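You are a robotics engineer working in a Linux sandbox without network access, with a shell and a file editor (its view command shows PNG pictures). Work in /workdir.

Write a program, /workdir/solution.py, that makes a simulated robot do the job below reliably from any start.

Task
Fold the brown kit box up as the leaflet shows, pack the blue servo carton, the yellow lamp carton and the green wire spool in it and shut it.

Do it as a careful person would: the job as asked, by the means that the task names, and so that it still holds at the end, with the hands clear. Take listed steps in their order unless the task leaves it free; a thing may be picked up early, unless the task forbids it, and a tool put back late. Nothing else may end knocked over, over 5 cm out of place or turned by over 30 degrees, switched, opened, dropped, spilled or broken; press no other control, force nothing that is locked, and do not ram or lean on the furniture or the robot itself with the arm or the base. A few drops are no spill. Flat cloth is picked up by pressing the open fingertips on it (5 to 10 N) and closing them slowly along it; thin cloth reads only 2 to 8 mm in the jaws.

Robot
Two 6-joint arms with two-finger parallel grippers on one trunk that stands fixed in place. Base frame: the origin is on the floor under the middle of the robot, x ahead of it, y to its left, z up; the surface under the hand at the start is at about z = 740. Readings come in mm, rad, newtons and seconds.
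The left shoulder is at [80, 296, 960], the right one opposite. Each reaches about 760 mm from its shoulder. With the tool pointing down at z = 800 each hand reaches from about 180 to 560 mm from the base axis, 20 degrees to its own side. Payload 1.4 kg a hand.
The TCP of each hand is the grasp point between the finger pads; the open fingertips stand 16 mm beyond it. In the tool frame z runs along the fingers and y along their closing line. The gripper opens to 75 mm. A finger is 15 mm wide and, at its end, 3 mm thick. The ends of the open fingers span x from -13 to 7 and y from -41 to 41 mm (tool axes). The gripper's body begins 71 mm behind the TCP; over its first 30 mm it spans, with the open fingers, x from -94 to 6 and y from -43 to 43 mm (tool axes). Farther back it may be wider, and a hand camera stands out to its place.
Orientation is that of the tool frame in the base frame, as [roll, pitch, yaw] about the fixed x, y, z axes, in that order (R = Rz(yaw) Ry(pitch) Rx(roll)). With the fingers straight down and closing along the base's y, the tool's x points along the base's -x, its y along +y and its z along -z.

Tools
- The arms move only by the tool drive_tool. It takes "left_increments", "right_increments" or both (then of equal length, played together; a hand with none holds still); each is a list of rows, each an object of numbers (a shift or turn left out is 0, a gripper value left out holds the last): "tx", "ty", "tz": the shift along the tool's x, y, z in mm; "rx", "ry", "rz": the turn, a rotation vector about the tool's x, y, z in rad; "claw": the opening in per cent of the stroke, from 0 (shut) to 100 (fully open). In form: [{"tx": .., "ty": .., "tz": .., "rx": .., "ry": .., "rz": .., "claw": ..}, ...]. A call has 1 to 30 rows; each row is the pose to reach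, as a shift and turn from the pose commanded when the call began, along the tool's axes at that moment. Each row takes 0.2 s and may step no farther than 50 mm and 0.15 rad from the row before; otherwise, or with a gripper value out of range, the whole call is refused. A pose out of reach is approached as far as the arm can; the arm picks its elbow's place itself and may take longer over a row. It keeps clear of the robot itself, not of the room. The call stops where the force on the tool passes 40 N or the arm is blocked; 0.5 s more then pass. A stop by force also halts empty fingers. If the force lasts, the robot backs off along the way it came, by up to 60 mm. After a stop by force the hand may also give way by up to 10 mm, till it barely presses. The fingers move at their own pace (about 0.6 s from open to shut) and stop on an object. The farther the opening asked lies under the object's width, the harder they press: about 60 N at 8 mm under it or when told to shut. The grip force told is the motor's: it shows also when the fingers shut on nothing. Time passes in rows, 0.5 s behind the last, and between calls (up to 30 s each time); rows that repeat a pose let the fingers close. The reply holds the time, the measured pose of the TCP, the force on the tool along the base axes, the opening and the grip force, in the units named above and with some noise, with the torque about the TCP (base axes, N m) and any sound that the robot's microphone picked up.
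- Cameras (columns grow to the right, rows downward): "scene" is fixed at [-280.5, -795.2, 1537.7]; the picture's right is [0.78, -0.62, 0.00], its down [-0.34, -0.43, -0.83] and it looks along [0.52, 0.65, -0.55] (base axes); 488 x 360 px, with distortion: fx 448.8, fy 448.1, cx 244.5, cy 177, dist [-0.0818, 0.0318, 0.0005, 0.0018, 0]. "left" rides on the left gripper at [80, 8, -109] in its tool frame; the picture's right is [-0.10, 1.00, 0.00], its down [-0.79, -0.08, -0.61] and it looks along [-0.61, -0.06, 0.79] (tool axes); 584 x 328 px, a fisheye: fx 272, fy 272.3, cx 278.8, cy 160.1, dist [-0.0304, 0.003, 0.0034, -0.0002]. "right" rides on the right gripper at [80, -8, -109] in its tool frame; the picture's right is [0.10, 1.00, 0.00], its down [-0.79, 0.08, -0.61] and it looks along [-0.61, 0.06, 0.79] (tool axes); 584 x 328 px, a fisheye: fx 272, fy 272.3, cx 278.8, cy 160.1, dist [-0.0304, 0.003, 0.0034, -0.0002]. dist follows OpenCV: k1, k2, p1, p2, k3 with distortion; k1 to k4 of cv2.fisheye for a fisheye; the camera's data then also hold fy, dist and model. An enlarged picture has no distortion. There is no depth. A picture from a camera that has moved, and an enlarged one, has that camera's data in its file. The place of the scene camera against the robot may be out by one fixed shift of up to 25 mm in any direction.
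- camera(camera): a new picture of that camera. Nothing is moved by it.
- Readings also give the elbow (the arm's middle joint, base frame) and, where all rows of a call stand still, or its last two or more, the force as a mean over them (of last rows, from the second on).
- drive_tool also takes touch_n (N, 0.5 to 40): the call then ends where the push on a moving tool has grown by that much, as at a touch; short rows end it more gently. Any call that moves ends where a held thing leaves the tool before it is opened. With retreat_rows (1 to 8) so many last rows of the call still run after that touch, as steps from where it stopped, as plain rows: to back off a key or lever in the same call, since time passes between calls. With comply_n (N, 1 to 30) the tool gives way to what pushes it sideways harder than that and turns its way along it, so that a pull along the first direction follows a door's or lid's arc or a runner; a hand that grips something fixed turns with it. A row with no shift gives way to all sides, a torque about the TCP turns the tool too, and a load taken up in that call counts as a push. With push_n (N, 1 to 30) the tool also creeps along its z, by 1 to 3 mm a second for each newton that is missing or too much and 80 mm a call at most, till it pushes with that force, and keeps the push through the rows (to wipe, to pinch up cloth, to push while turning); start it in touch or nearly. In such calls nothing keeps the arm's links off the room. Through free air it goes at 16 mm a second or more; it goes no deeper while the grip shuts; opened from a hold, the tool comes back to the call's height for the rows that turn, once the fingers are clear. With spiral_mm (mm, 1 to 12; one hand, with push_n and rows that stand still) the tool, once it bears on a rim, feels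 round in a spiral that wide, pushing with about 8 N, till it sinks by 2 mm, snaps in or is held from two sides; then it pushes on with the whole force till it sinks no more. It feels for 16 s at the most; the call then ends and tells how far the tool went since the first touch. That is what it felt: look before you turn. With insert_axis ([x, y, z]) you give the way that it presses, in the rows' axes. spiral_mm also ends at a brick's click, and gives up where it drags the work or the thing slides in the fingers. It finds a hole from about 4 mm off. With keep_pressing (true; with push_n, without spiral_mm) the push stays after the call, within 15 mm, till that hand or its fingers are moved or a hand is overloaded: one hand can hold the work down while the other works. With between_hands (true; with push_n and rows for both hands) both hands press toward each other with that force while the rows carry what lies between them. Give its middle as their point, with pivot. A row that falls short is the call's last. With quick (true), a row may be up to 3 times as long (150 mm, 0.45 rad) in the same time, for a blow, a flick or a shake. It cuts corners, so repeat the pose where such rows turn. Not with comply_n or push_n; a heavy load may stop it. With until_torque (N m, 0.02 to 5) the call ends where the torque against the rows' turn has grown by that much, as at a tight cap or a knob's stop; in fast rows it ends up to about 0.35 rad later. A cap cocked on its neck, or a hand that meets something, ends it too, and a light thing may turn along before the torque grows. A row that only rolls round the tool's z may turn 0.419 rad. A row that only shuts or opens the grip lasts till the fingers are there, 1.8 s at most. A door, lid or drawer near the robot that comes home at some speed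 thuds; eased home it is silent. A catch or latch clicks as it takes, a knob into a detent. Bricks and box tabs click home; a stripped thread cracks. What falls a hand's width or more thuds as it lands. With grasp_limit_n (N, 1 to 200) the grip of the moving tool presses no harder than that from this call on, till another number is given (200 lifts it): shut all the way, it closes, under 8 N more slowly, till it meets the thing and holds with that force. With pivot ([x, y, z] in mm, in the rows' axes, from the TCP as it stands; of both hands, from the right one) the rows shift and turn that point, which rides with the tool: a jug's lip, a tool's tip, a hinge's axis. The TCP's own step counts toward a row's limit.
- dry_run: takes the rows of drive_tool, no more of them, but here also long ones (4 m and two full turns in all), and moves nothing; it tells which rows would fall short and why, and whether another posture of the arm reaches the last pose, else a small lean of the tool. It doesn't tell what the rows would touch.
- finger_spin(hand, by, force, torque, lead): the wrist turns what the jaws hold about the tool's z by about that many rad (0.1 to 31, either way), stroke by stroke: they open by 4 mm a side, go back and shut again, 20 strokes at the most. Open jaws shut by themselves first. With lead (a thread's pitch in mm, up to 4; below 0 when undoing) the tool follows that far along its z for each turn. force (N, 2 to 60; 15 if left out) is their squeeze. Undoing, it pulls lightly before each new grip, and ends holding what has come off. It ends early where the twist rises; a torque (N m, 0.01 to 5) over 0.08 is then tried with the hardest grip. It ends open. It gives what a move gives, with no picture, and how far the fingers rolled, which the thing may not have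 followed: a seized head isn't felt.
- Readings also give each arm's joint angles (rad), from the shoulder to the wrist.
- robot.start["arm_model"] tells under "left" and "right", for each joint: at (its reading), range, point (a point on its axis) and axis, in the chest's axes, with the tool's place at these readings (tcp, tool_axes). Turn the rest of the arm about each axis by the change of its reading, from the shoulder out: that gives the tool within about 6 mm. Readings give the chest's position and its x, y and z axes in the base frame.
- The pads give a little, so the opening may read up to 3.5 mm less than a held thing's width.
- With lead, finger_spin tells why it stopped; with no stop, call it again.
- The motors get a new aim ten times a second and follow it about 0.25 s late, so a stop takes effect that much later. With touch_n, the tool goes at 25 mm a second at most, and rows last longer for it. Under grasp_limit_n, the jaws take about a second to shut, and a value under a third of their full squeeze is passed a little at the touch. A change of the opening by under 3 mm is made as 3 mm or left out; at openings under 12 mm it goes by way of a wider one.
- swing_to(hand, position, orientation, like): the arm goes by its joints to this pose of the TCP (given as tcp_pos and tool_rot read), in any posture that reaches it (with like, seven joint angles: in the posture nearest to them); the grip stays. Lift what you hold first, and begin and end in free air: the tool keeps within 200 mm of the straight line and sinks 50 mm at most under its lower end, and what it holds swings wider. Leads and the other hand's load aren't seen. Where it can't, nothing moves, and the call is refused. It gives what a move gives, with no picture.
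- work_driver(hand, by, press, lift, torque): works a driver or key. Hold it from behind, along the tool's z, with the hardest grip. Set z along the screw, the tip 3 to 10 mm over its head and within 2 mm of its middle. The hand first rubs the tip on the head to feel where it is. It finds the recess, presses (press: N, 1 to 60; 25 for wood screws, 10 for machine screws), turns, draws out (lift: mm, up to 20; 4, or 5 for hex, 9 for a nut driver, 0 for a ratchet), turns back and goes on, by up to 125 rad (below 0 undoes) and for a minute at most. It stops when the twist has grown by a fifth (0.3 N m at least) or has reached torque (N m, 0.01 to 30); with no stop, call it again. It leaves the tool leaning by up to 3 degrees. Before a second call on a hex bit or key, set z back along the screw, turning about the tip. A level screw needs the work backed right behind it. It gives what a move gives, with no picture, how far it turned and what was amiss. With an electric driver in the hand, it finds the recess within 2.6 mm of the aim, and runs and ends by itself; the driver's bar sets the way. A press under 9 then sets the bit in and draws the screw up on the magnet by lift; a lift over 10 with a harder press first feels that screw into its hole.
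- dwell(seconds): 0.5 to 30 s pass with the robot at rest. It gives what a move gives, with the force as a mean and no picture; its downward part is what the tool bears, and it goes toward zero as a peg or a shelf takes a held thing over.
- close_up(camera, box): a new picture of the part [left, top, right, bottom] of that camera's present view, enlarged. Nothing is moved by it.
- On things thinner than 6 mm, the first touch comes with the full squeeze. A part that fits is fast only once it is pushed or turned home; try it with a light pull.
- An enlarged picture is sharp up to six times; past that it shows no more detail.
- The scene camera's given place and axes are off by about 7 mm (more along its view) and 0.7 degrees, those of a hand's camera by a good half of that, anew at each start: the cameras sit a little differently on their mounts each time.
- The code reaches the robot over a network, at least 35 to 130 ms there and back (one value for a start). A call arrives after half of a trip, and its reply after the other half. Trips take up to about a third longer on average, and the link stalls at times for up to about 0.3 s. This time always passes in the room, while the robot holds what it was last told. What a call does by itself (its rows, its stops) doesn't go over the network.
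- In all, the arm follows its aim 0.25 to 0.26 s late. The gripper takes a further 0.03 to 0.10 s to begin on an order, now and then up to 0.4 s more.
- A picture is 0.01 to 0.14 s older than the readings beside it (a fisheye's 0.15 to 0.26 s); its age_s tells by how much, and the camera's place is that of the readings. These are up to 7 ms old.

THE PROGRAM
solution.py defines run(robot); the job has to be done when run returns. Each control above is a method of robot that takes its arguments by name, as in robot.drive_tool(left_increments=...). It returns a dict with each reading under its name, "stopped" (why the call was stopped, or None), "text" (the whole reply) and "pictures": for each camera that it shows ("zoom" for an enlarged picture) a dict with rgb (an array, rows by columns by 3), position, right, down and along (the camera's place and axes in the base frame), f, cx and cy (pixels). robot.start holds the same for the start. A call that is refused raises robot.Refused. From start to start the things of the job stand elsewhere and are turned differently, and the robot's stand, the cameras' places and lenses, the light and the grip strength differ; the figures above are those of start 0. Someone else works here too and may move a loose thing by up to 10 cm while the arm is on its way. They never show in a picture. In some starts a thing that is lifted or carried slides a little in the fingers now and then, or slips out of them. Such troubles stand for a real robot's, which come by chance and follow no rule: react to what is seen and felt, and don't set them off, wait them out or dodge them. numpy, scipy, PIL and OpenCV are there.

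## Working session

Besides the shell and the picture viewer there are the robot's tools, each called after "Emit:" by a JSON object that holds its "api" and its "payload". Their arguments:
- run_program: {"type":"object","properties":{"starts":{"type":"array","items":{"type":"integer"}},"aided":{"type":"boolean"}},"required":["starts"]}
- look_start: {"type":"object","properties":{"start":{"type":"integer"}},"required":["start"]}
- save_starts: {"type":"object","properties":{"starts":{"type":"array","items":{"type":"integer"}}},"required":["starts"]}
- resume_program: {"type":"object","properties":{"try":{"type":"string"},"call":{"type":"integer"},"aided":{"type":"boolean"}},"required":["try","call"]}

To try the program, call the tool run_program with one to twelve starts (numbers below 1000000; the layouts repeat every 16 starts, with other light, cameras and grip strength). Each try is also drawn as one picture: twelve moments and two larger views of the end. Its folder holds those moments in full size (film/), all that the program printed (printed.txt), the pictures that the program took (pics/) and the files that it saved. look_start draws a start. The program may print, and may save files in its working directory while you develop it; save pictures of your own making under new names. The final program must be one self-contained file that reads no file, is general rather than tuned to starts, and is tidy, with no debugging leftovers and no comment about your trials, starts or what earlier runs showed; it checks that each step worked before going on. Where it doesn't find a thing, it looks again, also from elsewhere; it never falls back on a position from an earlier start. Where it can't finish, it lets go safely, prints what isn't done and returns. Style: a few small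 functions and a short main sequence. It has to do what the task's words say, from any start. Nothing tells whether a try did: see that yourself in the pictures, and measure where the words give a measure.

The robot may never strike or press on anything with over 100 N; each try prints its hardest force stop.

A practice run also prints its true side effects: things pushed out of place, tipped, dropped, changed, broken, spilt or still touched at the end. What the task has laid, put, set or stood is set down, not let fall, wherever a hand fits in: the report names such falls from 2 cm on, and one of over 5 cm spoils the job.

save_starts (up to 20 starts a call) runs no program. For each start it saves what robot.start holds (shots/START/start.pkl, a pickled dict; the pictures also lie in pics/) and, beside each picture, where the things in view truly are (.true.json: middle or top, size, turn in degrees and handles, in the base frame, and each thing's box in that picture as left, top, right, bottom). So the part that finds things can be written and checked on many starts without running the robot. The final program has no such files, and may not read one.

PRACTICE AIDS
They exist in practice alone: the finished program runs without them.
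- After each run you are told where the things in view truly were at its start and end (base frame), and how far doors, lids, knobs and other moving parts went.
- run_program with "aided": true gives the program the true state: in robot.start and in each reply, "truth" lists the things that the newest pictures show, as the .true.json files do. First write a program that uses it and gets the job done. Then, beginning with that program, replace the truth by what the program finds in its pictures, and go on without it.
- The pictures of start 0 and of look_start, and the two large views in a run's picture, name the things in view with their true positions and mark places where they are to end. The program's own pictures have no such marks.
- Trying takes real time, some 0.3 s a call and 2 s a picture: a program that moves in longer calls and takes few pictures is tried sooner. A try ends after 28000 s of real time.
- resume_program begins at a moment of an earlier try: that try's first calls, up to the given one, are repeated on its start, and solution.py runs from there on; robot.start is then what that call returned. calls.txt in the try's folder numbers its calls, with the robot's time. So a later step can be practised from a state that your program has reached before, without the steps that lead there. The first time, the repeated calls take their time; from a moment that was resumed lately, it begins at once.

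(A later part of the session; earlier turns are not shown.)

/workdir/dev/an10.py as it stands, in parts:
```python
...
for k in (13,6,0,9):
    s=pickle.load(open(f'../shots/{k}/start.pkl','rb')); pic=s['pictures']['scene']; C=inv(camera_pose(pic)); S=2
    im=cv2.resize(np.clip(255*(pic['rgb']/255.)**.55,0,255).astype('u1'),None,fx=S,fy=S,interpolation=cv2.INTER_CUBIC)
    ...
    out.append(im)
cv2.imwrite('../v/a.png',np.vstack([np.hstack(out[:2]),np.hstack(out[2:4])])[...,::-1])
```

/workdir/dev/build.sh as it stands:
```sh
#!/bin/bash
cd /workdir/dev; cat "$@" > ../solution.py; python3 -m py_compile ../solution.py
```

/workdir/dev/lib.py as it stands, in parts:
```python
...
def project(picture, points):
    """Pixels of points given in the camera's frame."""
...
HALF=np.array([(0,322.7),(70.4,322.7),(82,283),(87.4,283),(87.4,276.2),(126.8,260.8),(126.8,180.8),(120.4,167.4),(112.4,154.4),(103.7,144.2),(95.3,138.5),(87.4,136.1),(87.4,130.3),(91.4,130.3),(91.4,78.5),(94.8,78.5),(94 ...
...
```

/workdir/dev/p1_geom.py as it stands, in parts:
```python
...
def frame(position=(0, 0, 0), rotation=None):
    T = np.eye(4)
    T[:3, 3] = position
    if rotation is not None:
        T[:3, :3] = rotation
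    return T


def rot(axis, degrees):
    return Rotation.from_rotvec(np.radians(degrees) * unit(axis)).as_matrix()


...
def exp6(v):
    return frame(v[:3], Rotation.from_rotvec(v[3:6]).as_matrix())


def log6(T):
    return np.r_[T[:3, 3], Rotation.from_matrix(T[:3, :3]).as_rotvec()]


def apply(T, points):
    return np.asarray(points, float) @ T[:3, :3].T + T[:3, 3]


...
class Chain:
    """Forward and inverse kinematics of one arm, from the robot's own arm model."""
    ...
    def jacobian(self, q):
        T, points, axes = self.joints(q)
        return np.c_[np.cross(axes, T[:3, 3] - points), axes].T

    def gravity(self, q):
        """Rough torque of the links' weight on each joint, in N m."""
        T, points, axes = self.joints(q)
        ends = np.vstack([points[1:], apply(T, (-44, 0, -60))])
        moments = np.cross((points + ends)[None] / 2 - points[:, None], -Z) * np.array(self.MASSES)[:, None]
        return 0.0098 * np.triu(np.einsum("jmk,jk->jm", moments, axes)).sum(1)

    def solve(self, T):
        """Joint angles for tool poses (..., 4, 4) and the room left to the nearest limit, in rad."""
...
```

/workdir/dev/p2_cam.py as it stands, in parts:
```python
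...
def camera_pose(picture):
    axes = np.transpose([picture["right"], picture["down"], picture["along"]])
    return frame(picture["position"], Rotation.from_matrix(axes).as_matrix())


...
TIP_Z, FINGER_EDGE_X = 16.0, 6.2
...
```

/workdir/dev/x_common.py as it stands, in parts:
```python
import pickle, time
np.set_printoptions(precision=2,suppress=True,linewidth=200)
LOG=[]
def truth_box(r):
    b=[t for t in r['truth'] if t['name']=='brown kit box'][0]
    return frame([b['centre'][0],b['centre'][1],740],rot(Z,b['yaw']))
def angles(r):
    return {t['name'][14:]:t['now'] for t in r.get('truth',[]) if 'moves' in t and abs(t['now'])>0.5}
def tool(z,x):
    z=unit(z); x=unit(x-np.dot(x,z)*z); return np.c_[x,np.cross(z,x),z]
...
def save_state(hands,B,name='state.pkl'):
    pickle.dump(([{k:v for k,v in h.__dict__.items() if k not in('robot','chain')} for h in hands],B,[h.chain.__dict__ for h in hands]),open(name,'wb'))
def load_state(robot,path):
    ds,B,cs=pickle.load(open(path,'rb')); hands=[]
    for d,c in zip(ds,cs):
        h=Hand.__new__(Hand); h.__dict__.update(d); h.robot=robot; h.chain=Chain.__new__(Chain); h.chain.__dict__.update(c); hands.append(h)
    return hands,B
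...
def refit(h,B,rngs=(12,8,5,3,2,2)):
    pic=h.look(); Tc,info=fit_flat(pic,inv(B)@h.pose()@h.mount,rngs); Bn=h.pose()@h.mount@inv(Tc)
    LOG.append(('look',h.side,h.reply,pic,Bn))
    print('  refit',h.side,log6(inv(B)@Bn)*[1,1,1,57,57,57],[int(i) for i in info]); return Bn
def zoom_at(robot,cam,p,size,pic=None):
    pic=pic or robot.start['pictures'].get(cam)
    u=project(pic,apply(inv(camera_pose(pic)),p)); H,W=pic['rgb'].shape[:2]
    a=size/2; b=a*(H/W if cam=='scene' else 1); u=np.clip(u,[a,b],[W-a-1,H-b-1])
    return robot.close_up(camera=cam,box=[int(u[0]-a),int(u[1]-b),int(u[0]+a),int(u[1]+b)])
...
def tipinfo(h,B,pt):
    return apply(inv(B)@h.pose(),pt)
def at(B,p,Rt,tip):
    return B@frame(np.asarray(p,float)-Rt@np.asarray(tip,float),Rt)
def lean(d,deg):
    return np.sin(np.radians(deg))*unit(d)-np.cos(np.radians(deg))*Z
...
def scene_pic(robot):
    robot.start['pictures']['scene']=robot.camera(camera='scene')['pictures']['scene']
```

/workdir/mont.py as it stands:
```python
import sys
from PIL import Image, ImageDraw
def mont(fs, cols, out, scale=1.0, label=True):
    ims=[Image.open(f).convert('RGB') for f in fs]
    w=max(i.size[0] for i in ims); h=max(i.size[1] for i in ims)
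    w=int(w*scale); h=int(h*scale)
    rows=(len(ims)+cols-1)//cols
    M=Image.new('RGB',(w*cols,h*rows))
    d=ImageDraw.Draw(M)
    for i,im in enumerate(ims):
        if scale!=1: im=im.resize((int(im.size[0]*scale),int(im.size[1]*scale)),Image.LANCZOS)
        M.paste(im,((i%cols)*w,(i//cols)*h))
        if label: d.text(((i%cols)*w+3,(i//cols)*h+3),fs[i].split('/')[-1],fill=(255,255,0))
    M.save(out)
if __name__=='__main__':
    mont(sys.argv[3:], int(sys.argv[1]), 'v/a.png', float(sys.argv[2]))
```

```bash
cd /workdir/dev; cat > p4_hand.py <<'EOF'


# ---------------------------------------------------------------- the hands

class Trouble(Exception):
    """A step did not work and the job cannot go on."""


class Hand:
    """One arm. Poses are true poses in the base frame; the readings' errors are calibrated out."""

    STIFFNESS = np.array([80.0, 80.0, 80.0, 10.0, 10.0, 10.0])
    FLEX = np.array([0, 0.0005, 0.002, 0.008, 0.008, 0])
    FRICTION = np.array([0.003, 0.006, 0.004, 0.003, 0.003, 0.004])

    def __init__(self, robot, side):
        self.robot, self.side, self.reply = robot, side, robot.start
        self.chain = Chain(robot.start, side)
        self.offsets, self.lead, self.load = np.zeros((3, 6))
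        self.command = self.reading()
        self.goal, self.width = self.pose(), self.opening()
        self.mount = inv(self.reading()) @ camera_pose(robot.start["pictures"][side])

    def reading(self):
        rotation = Rotation.from_euler("xyz", self.reply[self.side + "_tool_rot"])
        return frame(self.reply[self.side + "_tcp_pos"], rotation.as_matrix())

    def opening(self):
        return self.reply[self.side + "_gripper_width"]

    def torque(self):
        """What the joints press with, from how far they trail their command."""
        lag = self.chain.solve(self.command)[0] - self.chain.solve(self.reading())[0]
        return self.STIFFNESS * (lag - np.clip(lag, -0.008, 0.008))

    def joint_error(self, q, torque=0):
        return self.offsets + self.FLEX * (self.chain.gravity(q) - torque)

    def pose(self, reading=None):
        reading, torque = (self.reading(), self.torque()) if reading is None else (reading, 0)
        q = self.chain.solve(reading)[0]
        return self.chain.pose(q + self.joint_error(q, torque)) @ inv(self.chain.pose(q)) @ reading

    def command_for(self, pose):
        q = self.chain.solve(pose)[0]
        aim = q - self.joint_error(q - self.offsets, self.load) + self.lead + self.load / self.STIFFNESS
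        return self.chain.pose(aim) @ inv(self.chain.pose(q)) @ pose

    def swing(self, pose):
        """Go through free air by the joints; this also makes the commanded pose known."""
        self.goal, (self.lead, self.load) = pose, np.zeros((2, 6))
        self.command = self.command_for(pose)
        self.reply = self.robot.swing_to(hand=self.side, position=self.command[:3, 3].tolist(),
                                         orientation=Rotation.from_matrix(self.command[:3, :3]).as_euler("xyz").tolist())

    def plan(self, pose, width=None, force=(0, 0, 0), point=(0, 0, TIP_Z), step=20.0):
        """Commands and openings that lead to a pose in which the tool's point presses with a force.

        Each joint is led by what its friction holds it back, and by what it yields under the force."""
        width = self.width if width is None else width
        q, end = self.chain.solve(self.goal)[0], self.chain.solve(pose)[0]
        load = self.chain.jacobian(end).T @ np.r_[force, np.cross(pose[:3, :3] @ point, force)] / 1000
        d = log6(inv(self.goal) @ pose)
        turn = norm(d[3:]) + norm((load - self.load) / self.STIFFNESS)
        count = int(max(norm(d[:3]) / step, turn / min(0.1, step * 0.01), abs(width - self.width) / step / 2)) + 1
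        start, rows = (self.goal, self.load, self.width), []
        for k in np.arange(1, count + 1) / count:
            self.goal = start[0] @ exp6(d * k)
            self.load, self.width = start[1] + k * (load - start[1]), start[2] + k * (width - start[2])
            last, q = q, self.chain.solve(self.goal)[0]
            self.lead = np.clip(self.lead + 2 * (q - last), -self.FRICTION, self.FRICTION)
            rows.append((self.command_for(self.goal), self.width))
        return rows

    def increments(self, rows):
        steps = [[*log6(inv(self.command) @ command), np.clip(width / 0.75, 0, 100)] for command, width in rows]
        self.command = rows[-1][0]
        return {self.side + "_increments": [dict(zip(("tx", "ty", "tz", "rx", "ry", "rz", "claw"), map(float, s))) for s in steps]}

    def drive(self, rows, **options):
        for k in range(0, len(rows), 30):
            self.reply = self.robot.drive_tool(**self.increments(rows[k:k + 30]), **options)
            if self.reply["stopped"]:
                self.command, self.load = self.reading(), np.zeros(6)
                self.goal = self.pose()
                return False
        return True

    def move(self, *poses, **how):
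        return self.drive([row for pose in poses for row in self.plan(pose, **how)])

    def look(self):
        self.reply = self.robot.dwell(seconds=0.5)
        return self.robot.camera(camera=self.side)["pictures"][self.side]
EOF
python3 - <<'EOF'
s=open('/workdir/dev/x_common.py').read()
s=s.replace("h.__dict__.update(d); h.robot=robot;","h.load=np.zeros(6); h.width=75.; h.__dict__.update(d); h.robot=robot;")
open('/workdir/dev/x_common.py','w').write(s)
EOF
cat > x5.py <<'EOF'
def main(robot):
    (L,R),B=load_state(robot,'/workdir/runs/010_start2/state.pkl'); scene_pic(robot)
    R0=tool(-Z,Y); sg=np.sign(R0[:,1]@X)
    tipf=lambda w: np.array([0,-sg*(w/2+1.5),16])
    def pose(xin,z,alpha,w): return at(B,[xin,0,z],rot(Y,-alpha)@R0,tipf(w))
    R.swing(pose(67,30,-2,75)); B=refit(R,B)
    def show(tag):
        print(tag,'in',tipinfo(R,B,tipf(R.opening())),'out',tipinfo(R,B,[0,sg*(R.opening()/2),16]),'w',R.opening(),R.reply['right_gripper_force'],R.reply['right_force'],R.reply['stopped'],angles(R.reply))
    R.move(pose(66,3,-2.3,75),step=6); show('down')
    R.move(pose(66,3,-2.3,75),force=-24*Z,point=tipf(50),step=6); show('press')
    R.width=0
    R.drive(R.plan(pose(66,3,-2.3,71),force=-24*Z,point=tipf(60))*3,grasp_limit_n=7); show('squeeze')
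    for alpha in (1,4,8,12,17,23,30,37):
        w=min(R.opening(),71)-1
        R.drive(R.plan(pose(66,3,alpha,w),force=-24*Z,point=tipf(w),step=3)); show(alpha)
        if alpha in(4,12,30): zoom_at(robot,'scene',apply(B,[110,0,20]),90)
        if R.opening()<10: break
    R.width=50; R.move(R.goal,force=-24*Z,point=tipf(50)); show('open')
    R.move(frame([0,0,100])@R.goal); show('up')
    for k in range(2): print(angles(robot.dwell(seconds=5)))
EOF
./build.sh p1_geom.py p2_cam.py p3_tmp.py p4_hand.py x_common.py x5.py
```

```text
(no output)
```

Emit:
{"api": "resume_program", "payload": {"try": "010_start2", "call": 43, "aided": true}}

```text
start 2: the program ran to its end; ended at 73 s after 18 calls; force stops 0; side effects: none; picture: runs/016_start2/film.png
truly, at the start (base frame, mm): brown kit box middle [414.0, -106.0, 741.0], turned -162.0 degrees; blue servo carton middle [397.0, 198.0, 751.0], turned -97.0 degrees; brown kit box inside top [414.0, -108.0, 743.0], turned -162.0 degrees; yellow lamp carton middle [583.0, 174.0, 750.0], turned 151.0 degrees; green wire spool middle [484.0, 276.0, 751.0], turned 77.0 degrees; brown kit box right front ear middle [271.0, -38.0, 741.0], turned to -0.0 degrees (shut 90.0, open 0.0); brown kit box right side middle [303.0, -141.0, 741.0], turned to 0.0 degrees (shut 90.0, open 0.0); brown kit box front wall middle [382.0, -5.0, 741.0], turned to -0.0 degrees (shut 90.0, open 0.0); brown kit box wall top middle [374.0, 21.0, 741.0], turned to -0.0 degrees (shut 90.0, open 0.0); brown kit box inner wall middle [366.0, 47.0, 741.0], turned to 0.0 degrees (shut 90.0, open 0.0); brown kit box right back ear middle [335.0, -241.0, 741.0], turned to 0.0 degrees (shut 90.0, open 0.0); brown kit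 box back wall middle [446.0, -207.0, 741.0], turned to -0.0 degrees (shut 90.0, open 0.0); brown kit box left front ear middle [492.0, 31.0, 741.0], turned to -0.0 degrees (shut 90.0, open 0.0); brown kit box left side middle [524.0, -71.0, 741.0], turned to 0.0 degrees (shut 90.0, open 0.0); brown kit box right lid wing middle [376.0, -338.0, 741.0], turned to 0.0 degrees (shut 90.0, open 0.0); brown kit box left back ear middle [556.0, -172.0, 741.0], turned to 0.0 degrees (shut 90.0, open 0.0)
truly, at the end (base frame, mm): brown kit box middle [407.0, -106.0, 742.0], turned -162.0 degrees; blue servo carton middle [397.0, 198.0, 751.0], turned -97.0 degrees; brown kit box inside top [407.0, -107.0, 743.0], turned -162.0 degrees; yellow lamp carton middle [583.0, 174.0, 750.0], turned 151.0 degrees; green wire spool middle [484.0, 276.0, 751.0], turned 77.0 degrees; brown kit box right side middle [297.0, -141.0, 742.0], turned to 0.2 degrees (shut 90.0, open 0.0); brown kit box right back ear middle [329.0, -241.0, 742.0], turned to 0.1 degrees (shut 90.0, open 0.0); brown kit box right front ear middle [264.0, -38.0, 742.0], turned to 0.0 degrees (shut 90.0, open 0.0); brown kit box back wall middle [439.0, -206.0, 742.0], turned to -0.0 degrees (shut 90.0, open 0.0); brown kit box front wall middle [375.0, -5.0, 742.0], turned to 0.1 degrees (shut 90.0, open 0.0); brown kit box wall top middle [366.0, 21.0, 742.0], turned to 0.0 degrees (shut 90.0, open 0.0); brown kit box inner wall middle [358.0, 47.0, 742.0], turned to -0.0 degrees (shut 90.0, open 0.0); brown kit box left side middle [517.0, -70.0, 742.0], turned to 0.1 degrees (shut 90.0, open 0.0); brown kit box left back ear middle [549.0, -171.0, 742.0], turned to 0.0 degrees (shut 90.0, open 0.0); brown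 kit box left front ear middle [484.0, 32.0, 742.0], turned to 0.1 degrees (shut 90.0, open 0.0); brown kit box right lid wing middle [370.0, -337.0, 742.0], turned to 0.0 degrees (shut 90.0, open 0.0)
truly, parts that move: brown kit box right front ear turns from 90 (shut) to 0 (open) degrees: -0 at the start, -0 to -0 on the way, 0 at the end; brown kit box right side turns from 90 (shut) to 0 (open) degrees: 0 at the start, 0 to 9.3 on the way, 0.2 at the end; brown kit box front wall turns from 90 (shut) to 0 (open) degrees: -0 at the start, -0 to 0.1 on the way, 0.1 at the end; brown kit box wall top turns from 90 (shut) to 0 (open) degrees: -0 at the start, -0 to -0 on the way, 0 at the end; brown kit box inner wall turns from 90 (shut) to 0 (open) degrees: 0 at the start, 0 to 0 on the way, -0 at the end; brown kit box right back ear turns from 90 (shut) to 0 (open) degrees: 0 at the start, 0 to 0.1 on the way, 0.1 at the end; brown kit box back wall turns from 90 (shut) to 0 (open) degrees: -0 at the start, -0 to 0.1 on the way, -0 at the end; brown kit box left front ear turns from 90 (shut) to 0 (open) degrees: -0 at the start, -0 to 0.1 on the way, 0.1 at the end
  refit right [-0.52 -0.42  1.66 -0.2   0.27  0.24] [189, 184]
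down in [67.09  0.97  3.3 ] out [143.44   0.93   0.61] w 74.9 0.1 [-0.5, 0.9, 2.2] None {}
press in [68.42 -0.49  1.39] out [144.79  -0.26  -0.85] w 74.9 0.1 [-1.4, 0.2, 24.1] None {}
squeeze in [69.21 -0.47  1.24] out [141.28  -0.25  -0.92] w 70.6 20.9 [0.1, 1.0, 23.7] None {}
1 in [67.78 -0.58  1.59] out [139.87  -0.42   2.99] w 70.6 5.8 [-1.8, -0.6, 22.5] None {'right side': 4.5}
4 in [67.17 -0.61  1.88] out [138.77  -0.38   7.19] w 70.3 4.5 [-2.2, 0.2, 23.3] None {'right side': 9.2}
8 in [67.65 -1.69  1.87] out [121.85  -1.44   8.5 ] w 53.1 0.0 [0.1, 0.7, 23.8] None {}
12 in [71.39 -3.88  1.74] out [90.39 -3.49  5.08] w 17.8 0.1 [3.0, 0.4, 21.1] None {}
17 in [74.5  -1.29  1.21] out [75.93 -1.27  1.64] w 0.0 0.1 [-0.9, -1.0, 22.6] None {}
open in [74.23 -1.65  1.68] out [120.67  -1.75  21.02] w 48.8 0.0 [-0.7, 1.0, 24.8] None {}
up in [50.97 -0.37 97.31] out [ 99.98  -0.21 112.48] w 49.8 0.1 [-2.8, -0.9, -2.2] None {}
{}
{}
```

```bash
cd /workdir/dev; sed -i 's/grasp_limit_n=7/grasp_limit_n=17/; s/-24\*Z/-27*Z/g' x5.py; ./build.sh p1_geom.py p2_cam.py p3_tmp.py p4_hand.py x_common.py x5.py
```

```text
(no output)
```

Emit:
{"api": "resume_program", "payload": {"try": "010_start2", "call": 43, "aided": true}}

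```text
start 2: the program ran to its end; ended at 75 s after 19 calls; force stops 1, the hardest at 40 N; side effects: none; picture: runs/017_start2/film.png
truly, at the start (base frame, mm): brown kit box middle [414.0, -106.0, 741.0], turned -162.0 degrees; blue servo carton middle [397.0, 198.0, 751.0], turned -97.0 degrees; brown kit box inside top [414.0, -108.0, 743.0], turned -162.0 degrees; yellow lamp carton middle [583.0, 174.0, 750.0], turned 151.0 degrees; green wire spool middle [484.0, 276.0, 751.0], turned 77.0 degrees; brown kit box right front ear middle [271.0, -38.0, 741.0], turned to -0.0 degrees (shut 90.0, open 0.0); brown kit box right side middle [303.0, -141.0, 741.0], turned to 0.0 degrees (shut 90.0, open 0.0); brown kit box front wall middle [382.0, -5.0, 741.0], turned to -0.0 degrees (shut 90.0, open 0.0); brown kit box wall top middle [374.0, 21.0, 741.0], turned to -0.0 degrees (shut 90.0, open 0.0); brown kit box inner wall middle [366.0, 47.0, 741.0], turned to 0.0 degrees (shut 90.0, open 0.0); brown kit box right back ear middle [335.0, -241.0, 741.0], turned to 0.0 degrees (shut 90.0, open 0.0); brown kit box back wall middle [446.0, -207.0, 741.0], turned to -0.0 degrees (shut 90.0, open 0.0); brown kit box left front ear middle [492.0, 31.0, 741.0], turned to -0.0 degrees (shut 90.0, open 0.0); brown kit box left side middle [524.0, -71.0, 741.0], turned to 0.0 degrees (shut 90.0, open 0.0); brown kit box right lid wing middle [376.0, -338.0, 741.0], turned to 0.0 degrees (shut 90.0, open 0.0); brown kit box left back ear middle [556.0, -172.0, 741.0], turned to 0.0 degrees (shut 90.0, open 0.0)
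truly, at the end (base frame, mm): brown kit box middle [412.0, -106.0, 741.0], turned -162.0 degrees; blue servo carton middle [397.0, 198.0, 751.0], turned -97.0 degrees; brown kit box inside top [412.0, -107.0, 743.0], turned -162.0 degrees; yellow lamp carton middle [583.0, 174.0, 750.0], turned 151.0 degrees; green wire spool middle [484.0, 276.0, 751.0], turned 77.0 degrees; brown kit box right side middle [302.0, -141.0, 744.0], turned to 5.4 degrees (shut 90.0, open 0.0); brown kit box right back ear middle [334.0, -241.0, 744.0], turned to 0.1 degrees (shut 90.0, open 0.0); brown kit box right front ear middle [269.0, -39.0, 744.0], turned to 0.0 degrees (shut 90.0, open 0.0); brown kit box front wall middle [380.0, -5.0, 742.0], turned to 0.0 degrees (shut 90.0, open 0.0); brown kit box back wall middle [444.0, -207.0, 742.0], turned to 0.1 degrees (shut 90.0, open 0.0); brown kit box wall top middle [371.0, 21.0, 742.0], turned to -0.0 degrees (shut 90.0, open 0.0); brown kit box inner wall middle [363.0, 47.0, 742.0], turned to -0.0 degrees (shut 90.0, open 0.0); brown kit box left side middle [522.0, -71.0, 741.0], turned to 0.0 degrees (shut 90.0, open 0.0); brown kit box right lid wing middle [375.0, -337.0, 742.0], turned to 0.0 degrees (shut 90.0, open 0.0); brown kit box lid middle [474.0, -302.0, 742.0], turned to -0.1 degrees (shut 90.0, open 0.0); brown kit box left back ear middle [554.0, -171.0, 742.0], turned to 0.0 degrees (shut 90.0, open 0.0)
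truly, parts that move: brown kit box right front ear turns from 90 (shut) to 0 (open) degrees: -0 at the start, -0 to -0 on the way, 0 at the end; brown kit box right side turns from 90 (shut) to 0 (open) degrees: 0 at the start, 0 to 19.7 on the way, 5.4 at the end; brown kit box front wall turns from 90 (shut) to 0 (open) degrees: -0 at the start, -0 to -0 on the way, 0 at the end; brown kit box wall top turns from 90 (shut) to 0 (open) degrees: -0 at the start, -0 to -0 on the way, -0 at the end; brown kit box inner wall turns from 90 (shut) to 0 (open) degrees: 0 at the start, 0 to 0 on the way, -0 at the end; brown kit box right back ear turns from 90 (shut) to 0 (open) degrees: 0 at the start, 0 to 0.1 on the way, 0.1 at the end; brown kit box back wall turns from 90 (shut) to 0 (open) degrees: -0 at the start, -0 to 0.2 on the way, 0.1 at the end; brown kit box left front ear turns from 90 (shut) to 0 (open) degrees: -0 at the start, -0 to -0 on the way, 0 at the end
  refit right [-0.52 -0.42  1.66 -0.2   0.27  0.24] [189, 184]
down in [66.87  0.85  3.29] out [143.23   0.97   0.61] w 74.9 0.1 [-0.6, 0.9, 3.3] None {}
press in [68.2  -1.38  1.15] out [144.57  -1.17  -1.28] w 74.9 0.1 [0.2, 0.1, 26.8] None {}
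squeeze in [66.11  0.34  3.93] out [139.43   0.61   0.48] w 71.9 0.0 [0.7, -0.7, 2.4] stopped in row 2 (right hand): the force on the tool passed its limit at 40 N (the readings are from after the stop); the commanded pose is now the measured one {}
1 in [77.35  1.26 -1.84] out [140.5    1.55   0.73] w 61.7 14.5 [1.0, 2.2, 26.5] None {'right side': 5.2}
4 in [76.97  1.35 -3.03] out [139.53   1.66   3.48] w 61.4 13.4 [-0.5, 0.1, 28.8] None {'right side': 9.8}
8 in [76.15  1.58 -1.94] out [137.84   1.85   8.7 ] w 61.1 13.9 [-1.6, -0.7, 28.3] None {'right side': 14.9}
12 in [75.04  1.43 -0.51] out [135.24   1.63  13.9 ] w 60.4 14.1 [-1.3, -0.9, 28.9] None {'right side': 19.7}
17 in [76.17  0.58  0.68] out [117.5    1.02  13.89] w 41.9 0.1 [0.0, -0.7, 27.7] None {'right side': 5.4}
23 in [78.86  0.02  1.18] out [80.26  0.04  1.73] w 0.0 0.0 [2.2, 0.5, 26.3] None {'right side': 5.4}
open in [79.55  0.08  1.29] out [124.38   0.47  24.11] w 48.8 0.0 [0.7, 0.1, 29.8] None {'right side': 5.4}
up in [68.98 -0.91 92.21] out [115.73  -0.24 114.27] w 50.2 0.0 [-1.9, -1.2, -1.0] None {'right side': 5.4}
{'right side': 5.4}
{'right side': 5.4}
```

```bash
cd /workdir; python3 mont.py 2 1.3 runs/017_start2/pics/*zoom.png
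```

```text
(no output)
```

View /workdir/v/a.png

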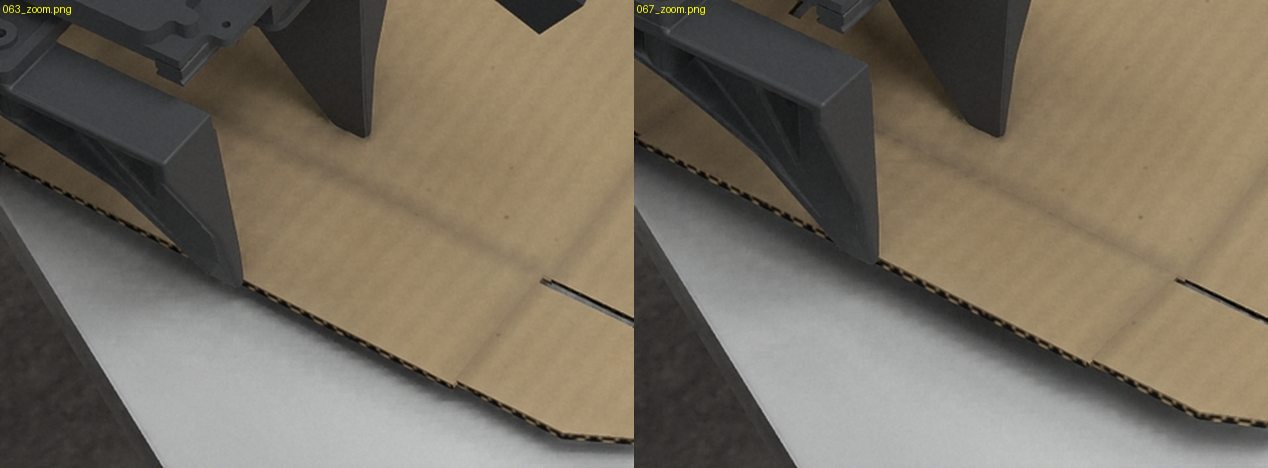

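```bash
cd /workdir/dev
cat > an11.py <<'EOF'
from lib import *
import pickle,json,glob
out=[]
gx,gy=np.meshgrid(np.arange(900,-50,-2.5),np.arange(650,-750,-2.5),indexing='ij')
px=lambda p:(int((650-p[1])/2.5),int((900-p[0])/2.5))
for k in range(16):
    s=pickle.load(open(f'../shots/{k}/start.pkl','rb')); pic=s['pictures']['scene']; C=inv(camera_pose(pic))
    u=project(pic,apply(C,np.stack([gx,gy,0*gx+740],-1))).astype('f4')
    im=cv2.remap(pic['rgb'],u[...,0],u[...,1],cv2.INTER_LINEAR)
    th={}
    for f in glob.glob(f'../shots/{k}/pics/*.true.json'):
        for t in json.load(open(f))['things']: th[t['name']]=t
    b=th['brown kit box']; B=frame([*b['centre'][:2],740],rot(Z,b['yaw']))
    o=np.vstack([HALF,HALF[::-1]*(-1,1)]); cv2.polylines(im,[np.array([px(p) for p in apply(B,np.c_[o,0*o[:,0]])])],True,(255,0,0),1)
    txt=''
    for n,t in th.items():
        if 'centre' in t and not n.startswith('brown'):
            cv2.circle(im,px(t['centre']),5,(0,0,255),1); l=apply(inv(B),t['centre'])
            if 'leaflet' in n: print(k,n,l.round(),(t['yaw']-b['yaw'])%360,t['size'])
    cv2.rectangle(im,px((162,445)),px((-50,-445)),(0,255,255),1)
    for y in(-300,300): cv2.circle(im,px((60,y)),int(500/2.5),(0,200,0),1)
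    cv2.putText(im,str(k),(5,20),0,.7,(255,255,0),2); out.append(im)
cv2.imwrite('../v/a.png',np.vstack([np.hstack(out[i:i+4]) for i in range(0,16,4)])[...,::-1])
EOF
python3 an11.py
```

```text
4 box leaflet [-261.  -99.  133.] 118.0 [420.0, 193.0, 265.0]
13 box leaflet [-261.  193.  133.] 76.0 [420.0, 193.0, 265.0]
```

View /workdir/v/a.png

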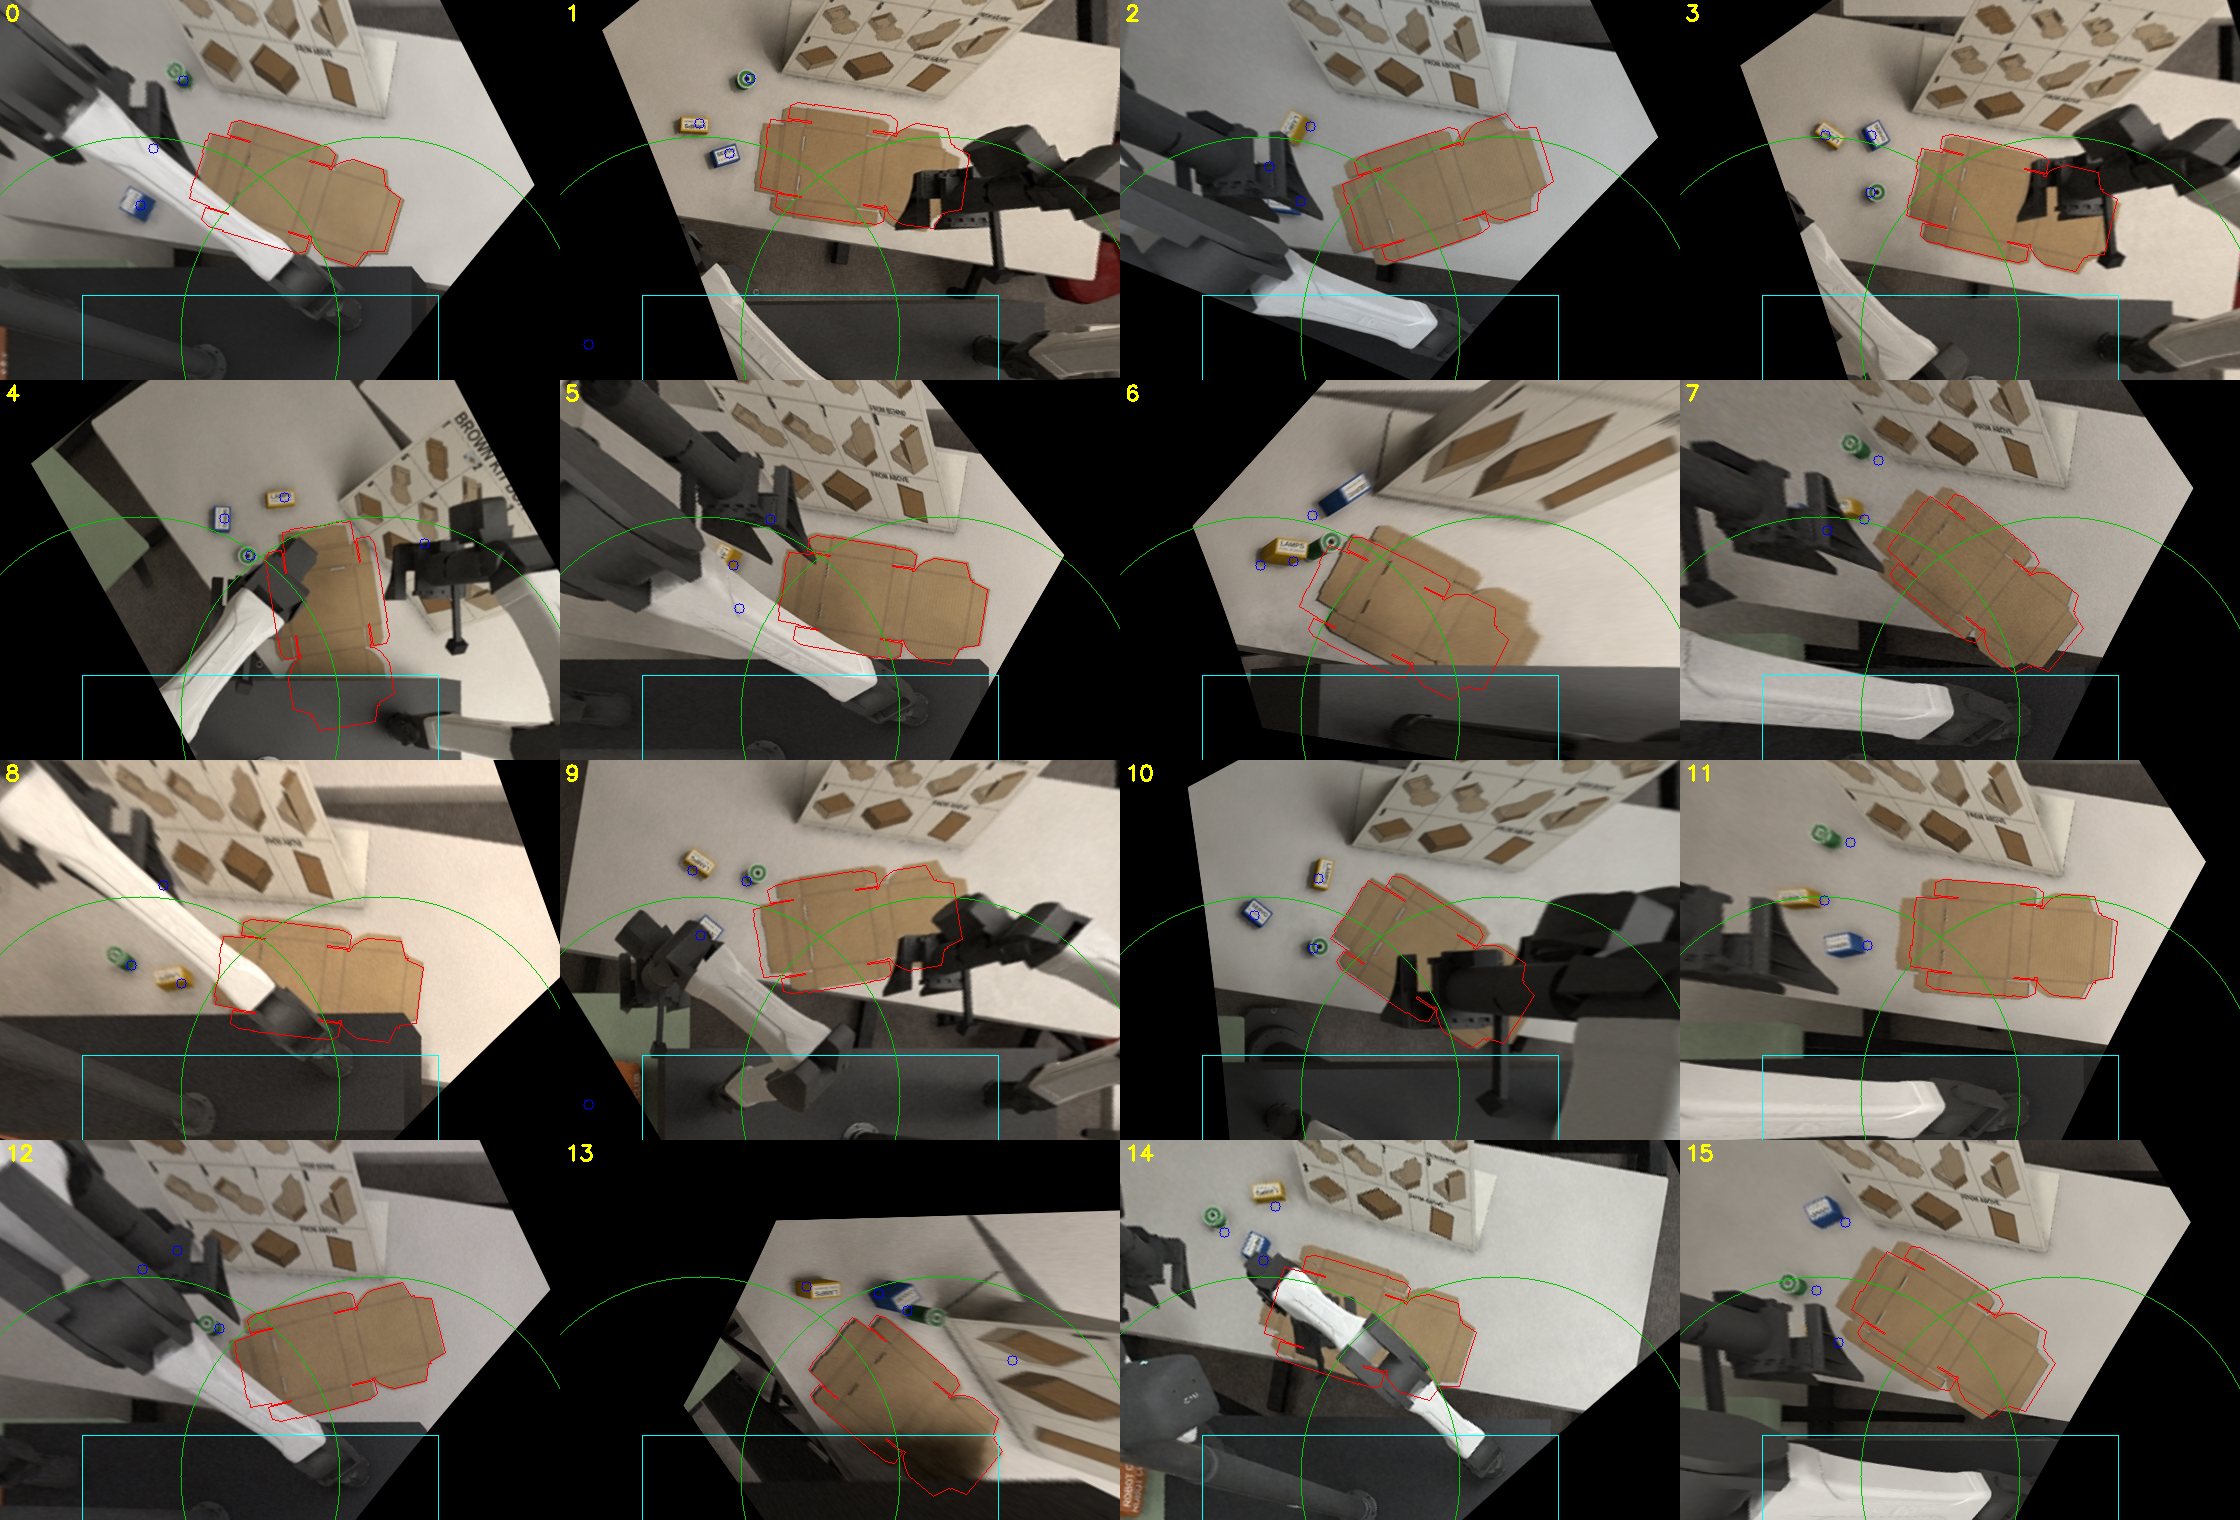

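```bash
cd /workdir/dev; cat > x5.py <<'EOF'
def main(robot):
    (L,R),B=load_state(robot,'/workdir/runs/010_start2/state.pkl'); scene_pic(robot)
    t0=truth_box(robot.dwell(seconds=.5))
    for s in (1,-1):
        M=frame(rotation=rot(Z,0 if s>0 else 180))
        R0=tool(lean(-s*Y,0 if s>0 else 15),s*Y*(1 if s>0 else -1)); sg=np.sign(R0[:,1]@X); cx=0 if s>0 else -8
        tipf=lambda w: np.array([cx,-sg*(w/2+1.5),16])
        def pose(xin,z,alpha,w): return at(Bs,[xin,0,z],rot(Y,-alpha)@R0,tipf(w))
        Bs=B@M; print(R.chain.solve(pose(67,30,-2,75)))
        R.swing(pose(67,70,-2,75)); R.move(pose(67,30,-2,75),width=75)
        if s>0: B=refit(R,B); Bs=B@M
        def show(tag):
            print(tag,'in',tipinfo(R,Bs,tipf(R.opening())),'out',tipinfo(R,Bs,[cx,sg*(R.opening()/2),16]),'w',R.opening(),R.reply['right_gripper_force'],R.reply['right_force'],R.reply['stopped'],angles(R.reply))
        R.move(pose(67,3,-2.3,75),step=8)
        R.move(pose(67,3,-2.3,75),force=-20*Z,point=tipf(40),step=8); show('press')
        R.width=0
        R.drive(R.plan(pose(67,3,-2.3,71),force=-20*Z,point=tipf(50))*2,grasp_limit_n=14); show('squeeze')
        R.drive(R.plan(pose(67,3,20,66),force=-20*Z,point=tipf(66),step=10)); show('lift')
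        zoom_at(robot,'scene',apply(Bs,[110,0,20]),90)
        R.move(pose(80,3,20,20),force=-10*Z,point=tipf(20),width=20); show('w20')
        R.move(pose(87,8,15,4),width=20); show('w20')
        R.move(pose(87,8,15,4),width=0); show('w0')
        zoom_at(robot,'scene',apply(Bs,[110,0,20]),90)
        R.move(pose(87,8,15,4),force=-4*Z); show('w0')
        R.move(pose(88.5,8,0,4),width=0); show('back')
        R.move(R.goal,width=30); show('open')
        R.move(frame([0,0,100])@R.goal); show('up')
        B=B@inv(t0)@truth_box(R.reply); t0=truth_box(R.reply)
    for k in range(2): print(angles(robot.dwell(seconds=5)))
    save_state([L,R],B)
EOF
./build.sh p1_geom.py p2_cam.py p3_tmp.py p4_hand.py x_common.py x5.py
```

```text
(no output)
```

Emit:
{"api": "resume_program", "payload": {"try": "010_start2", "call": 43, "aided": true}}

```text
start 2: the program ran to its end; ended at 96 s after 36 calls; force stops 1, the hardest at 40 N; side effects: none; picture: runs/018_start2/film.png
truly, at the start (base frame, mm): brown kit box middle [414.0, -106.0, 741.0], turned -162.0 degrees; blue servo carton middle [397.0, 198.0, 751.0], turned -97.0 degrees; brown kit box inside top [414.0, -108.0, 743.0], turned -162.0 degrees; yellow lamp carton middle [583.0, 174.0, 750.0], turned 151.0 degrees; green wire spool middle [484.0, 276.0, 751.0], turned 77.0 degrees; brown kit box right front ear middle [271.0, -38.0, 741.0], turned to -0.0 degrees (shut 90.0, open 0.0); brown kit box right side middle [303.0, -141.0, 741.0], turned to 0.0 degrees (shut 90.0, open 0.0); brown kit box front wall middle [382.0, -5.0, 741.0], turned to -0.0 degrees (shut 90.0, open 0.0); brown kit box wall top middle [374.0, 21.0, 741.0], turned to -0.0 degrees (shut 90.0, open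 0.0); brown kit box inner wall middle [366.0, 47.0, 741.0], turned to 0.0 degrees (shut 90.0, open 0.0); brown kit box right back ear middle [335.0, -241.0, 741.0], turned to 0.0 degrees (shut 90.0, open 0.0); brown kit box back wall middle [446.0, -207.0, 741.0], turned to -0.0 degrees (shut 90.0, open 0.0); brown kit box left front ear middle [492.0, 31.0, 741.0], turned to -0.0 degrees (shut 90.0, open 0.0); brown kit box left side middle [524.0, -71.0, 741.0], turned to 0.0 degrees (shut 90.0, open 0.0); brown kit box right lid wing middle [376.0, -338.0, 741.0], turned to 0.0 degrees (shut 90.0, open 0.0); brown kit box left back ear middle [556.0, -172.0, 741.0], turned to 0.0 degrees (shut 90.0, open 0.0)
truly, at the end (base frame, mm): brown kit box middle [409.0, -108.0, 741.0], turned -163.0 degrees; blue servo carton middle [397.0, 198.0, 751.0], turned -97.0 degrees; brown kit box inside top [409.0, -110.0, 743.0], turned -163.0 degrees; yellow lamp carton middle [583.0, 174.0, 750.0], turned 151.0 degrees; green wire spool middle [484.0, 276.0, 751.0], turned 77.0 degrees; brown kit box left side middle [519.0, -75.0, 746.0], turned to 10.5 degrees (shut 90.0, open 0.0); brown kit box left front ear middle [488.0, 28.0, 746.0], turned to 0.0 degrees (shut 90.0, open 0.0); brown kit box left back ear middle [550.0, -175.0, 746.0], turned to 0.0 degrees (shut 90.0, open 0.0); brown kit box front wall middle [378.0, -7.0, 742.0], turned to 0.0 degrees (shut 90.0, open 0.0); brown kit box back wall middle [440.0, -209.0, 742.0], turned to 0.0 degrees (shut 90.0, open 0.0); brown kit box wall top middle [370.0, 19.0, 742.0], turned to -0.0 degrees (shut 90.0, open 0.0); brown kit box inner wall middle [363.0, 45.0, 742.0], turned to -0.0 degrees (shut 90.0,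 open 0.0); brown kit box right side middle [299.0, -141.0, 746.0], turned to 10.4 degrees (shut 90.0, open 0.0); brown kit box left lid wing middle [571.0, -278.0, 742.0], turned to 0.0 degrees (shut 90.0, open 0.0); box leaflet middle [737.0, -143.0, 873.0], turned -99.0 degrees; brown kit box right front ear middle [268.0, -39.0, 746.0], turned to 0.0 degrees (shut 90.0, open 0.0)
truly, parts that move: brown kit box right front ear turns from 90 (shut) to 0 (open) degrees: -0 at the start, -0 to -0 on the way, 0 at the end; brown kit box right side turns from 90 (shut) to 0 (open) degrees: 0 at the start, 0 to 10.4 on the way, 10.4 at the end; brown kit box front wall turns from 90 (shut) to 0 (open) degrees: -0 at the start, -0 to 0.1 on the way, 0 at the end; brown kit box wall top turns from 90 (shut) to 0 (open) degrees: -0 at the start, -0 to -0 on the way, -0 at the end; brown kit box inner wall turns from 90 (shut) to 0 (open) degrees: 0 at the start, 0 to 0 on the way, -0 at the end; brown kit box right back ear turns from 90 (shut) to 0 (open) degrees: 0 at the start, 0 to 0.1 on the way, 0.1 at the end; brown kit box back wall turns from 90 (shut) to 0 (open) degrees: -0 at the start, -0 to 0.1 on the way, 0 at the end; brown kit box left front ear turns from 90 (shut) to 0 (open) degrees: -0 at the start, -0 to -0 on the way, 0 at the end
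] out [141.27  -1.54   0.36] w 70.0 9.5 [-1.9, -0.2, 20.4] None {}
lift in [74.3   1.84  4.99] out [135.14   1.67  28.44] w 63.7 0.1 [0.6, -0.1, 0.9] stopped in row 6 (right hand): the force on the tool passed its limit at 40 N (the readings are from after the stop); the commanded pose is now the measured one {'right side': 10.4}
w20 in [71.93 -0.29  1.75] out [115.76  -0.57  18.72] w 45.5 0.2 [-3.7, -1.4, 13.9] None {'right side': 10.4}
w20 in [76.1  -0.96  3.29] out [105.55  -0.95  11.23] w 29.0 0.1 [-1.7, -1.9, 1.2] None {'right side': 10.4}
w0 in [85.49 -3.51  5.01] out [86.95 -3.51  5.37] w 0.0 2.5 [0.0, -0.6, -1.1] None {'right side': 10.4}
w0 in [85.38 -4.23  2.74] out [86.84 -4.23  3.1 ] w 0.0 1.8 [-1.1, -1.0, 2.8] None {'right side': 10.4}
back in [85.02 -3.37  3.76] out [86.52 -3.37  3.73] w 0.0 2.2 [0.6, 1.9, -1.2] None {'right side': 10.4}
open in [68.81 -4.29  4.73] out [100.29  -4.21   3.72] w 30.0 0.2 [0.6, 1.3, 1.1] None {'right side': 10.4}
up in [ 73.51  -0.6  102.3 ] out [105.01  -0.61 101.88] w 30.0 0.1 [-1.9, -1.0, -0.2] None {'right side': 10.4}
(array([0.27, 1.03, 1.12, 1.02, 1.31, 1.57]), np.float64(0.3159639181226124))
press in [67.27 -0.29 -1.05] out [143.61   0.08  -3.92] w 74.9 0.1 [-0.9, -0.2, 19.7] None {'right side': 10.4}
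squeeze in [68.16 -0.33 -0.88] out [141.93  -0.02  -3.03] w 72.3 10.5 [1.9, 0.4, 17.7] None {'left side': 0.6, 'right side': 10.4}
lift in [71.86 -2.12  0.35] out [128.9   -1.94  21.7 ] w 59.4 0.1 [1.1, 1.5, 17.8] None {'left side': 10.5, 'right side': 10.4}
w20 in [76.35 -1.68  0.85] out [98.58 -1.7   8.78] w 22.1 0.0 [2.7, -0.3, 9.0] None {'left side': 10.5, 'right side': 10.4}
w20 in [82.22 -0.24 11.41] out [102.07  -0.33  16.92] w 19.1 0.0 [-0.7, 0.1, 1.4] None {'left side': 10.5, 'right side': 10.4}
w0 in [89.46 -0.31  7.58] out [90.91 -0.32  7.97] w 0.0 28.5 [-0.5, -0.2, -0.4] None {'left side': 10.5, 'right side': 10.4}
w0 in [82.2  -2.84  0.34] out [83.66 -2.84  0.69] w 0.0 28.2 [-2.1, -0.8, 3.4] None {'left side': 10.5, 'right side': 10.4}
back in [90.32 -0.53  8.02] out [91.82 -0.53  8.02] w 0.0 29.0 [-3.8, -2.2, -0.1] None {'left side': 10.5, 'right side': 10.4}
open in [75.75 -0.87  8.34] out [107.25  -0.86   8.41] w 30.0 0.1 [-0.7, -0.3, -0.3] None {'left side': 10.5, 'right side': 10.4}
up in [ 76.68   0.04 107.33] out [108.18   0.06 107.31] w 30.0 0.0 [-1.1, 0.1, -1.2] None {'left side': 10.5, 'right side': 10.4}
{'left side': 10.5, 'right side': 10.4}
{'left side': 10.5, 'right side': 10.4}
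```

```bash
cd /workdir/dev; tail -3 ../runs/018_start2/calls.txt; cat > x5.py <<'EOF'
def main(robot):
    (L,R),B=load_state(robot,'/workdir/runs/018_start2/state.pkl'); scene_pic(robot)
    t0=truth_box(robot.dwell(seconds=.5))
    for s in (-1,1):
        M=frame(rotation=rot(Z,0 if s>0 else 180)); name='right side' if s>0 else 'left side'
        R0=tool(lean(-s*Y,0 if s>0 else 15),s*Y*(1 if s>0 else -1)); sg=np.sign(R0[:,1]@X); cx=0 if s>0 else -8
        tipf=lambda w: np.array([cx,-sg*(w/2+1.5),16])
        def pose(xin,z,alpha,w): return at(Bs,[xin,0,z],rot(Y,-alpha)@R0,tipf(w))
        Bs=B@M
        if s>0: R.swing(pose(67,70,-2,75))
        R.move(pose(67,30,-2,75),width=75)
        def show(tag):
            print(tag,tipinfo(R,Bs,tipf(R.opening()))[[0,2]],'w',R.opening(),R.reply['right_gripper_force'],R.reply['right_force'][2],(R.reply['stopped'] or '')[:9],angles(R.reply).get(name),end=' | ')
        P=-14*Z
        R.move(pose(67,3,-1,75),step=8); w=75
        for k in range(5):
            R.move(pose(67,3,-1,w),force=P,point=tipf(w),width=w,step=12); show('rest')
            R.width=0
            R.drive(R.plan(pose(67,3,-1,w-5),force=P,point=tipf(w))*2,grasp_limit_n=12); show('sq')
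            w=R.opening()
            if w<35: break
            R.drive(R.plan(pose(67,3,21,w-5),force=P,point=tipf(w),step=8)); show('lift'); print()
            w=min(75,w+8)
            if R.opening()<35: break
            R.move(pose(67,3,21,w),force=P,point=tipf(w),width=w)
        zoom_at(robot,'scene',apply(Bs,[110,0,20]),90); print()
        R.move(pose(80,10,5,20),width=20); show('w20')
        R.move(pose(88,10,5,4),width=0); show('w0')
        R.move(pose(87,10,20,4),force=-4*Z); show('over')
        R.move(pose(88.5,10,0,4),width=30); show('back')
        R.move(frame([0,0,100])@R.goal); show('up'); print()
        B=B@inv(t0)@truth_box(R.reply); t0=truth_box(R.reply)
    for k in range(2): print(angles(robot.dwell(seconds=5)))
    save_state([L,R],B)
EOF
sed -i 's/precision=2/precision=1/' x_common.py; ./build.sh p1_geom.py p2_cam.py p3_tmp.py p4_hand.py x_common.py x5.py
```

```text
77 84.5 s drive_tool
78 90.0 s dwell
79 95.7 s dwell
```

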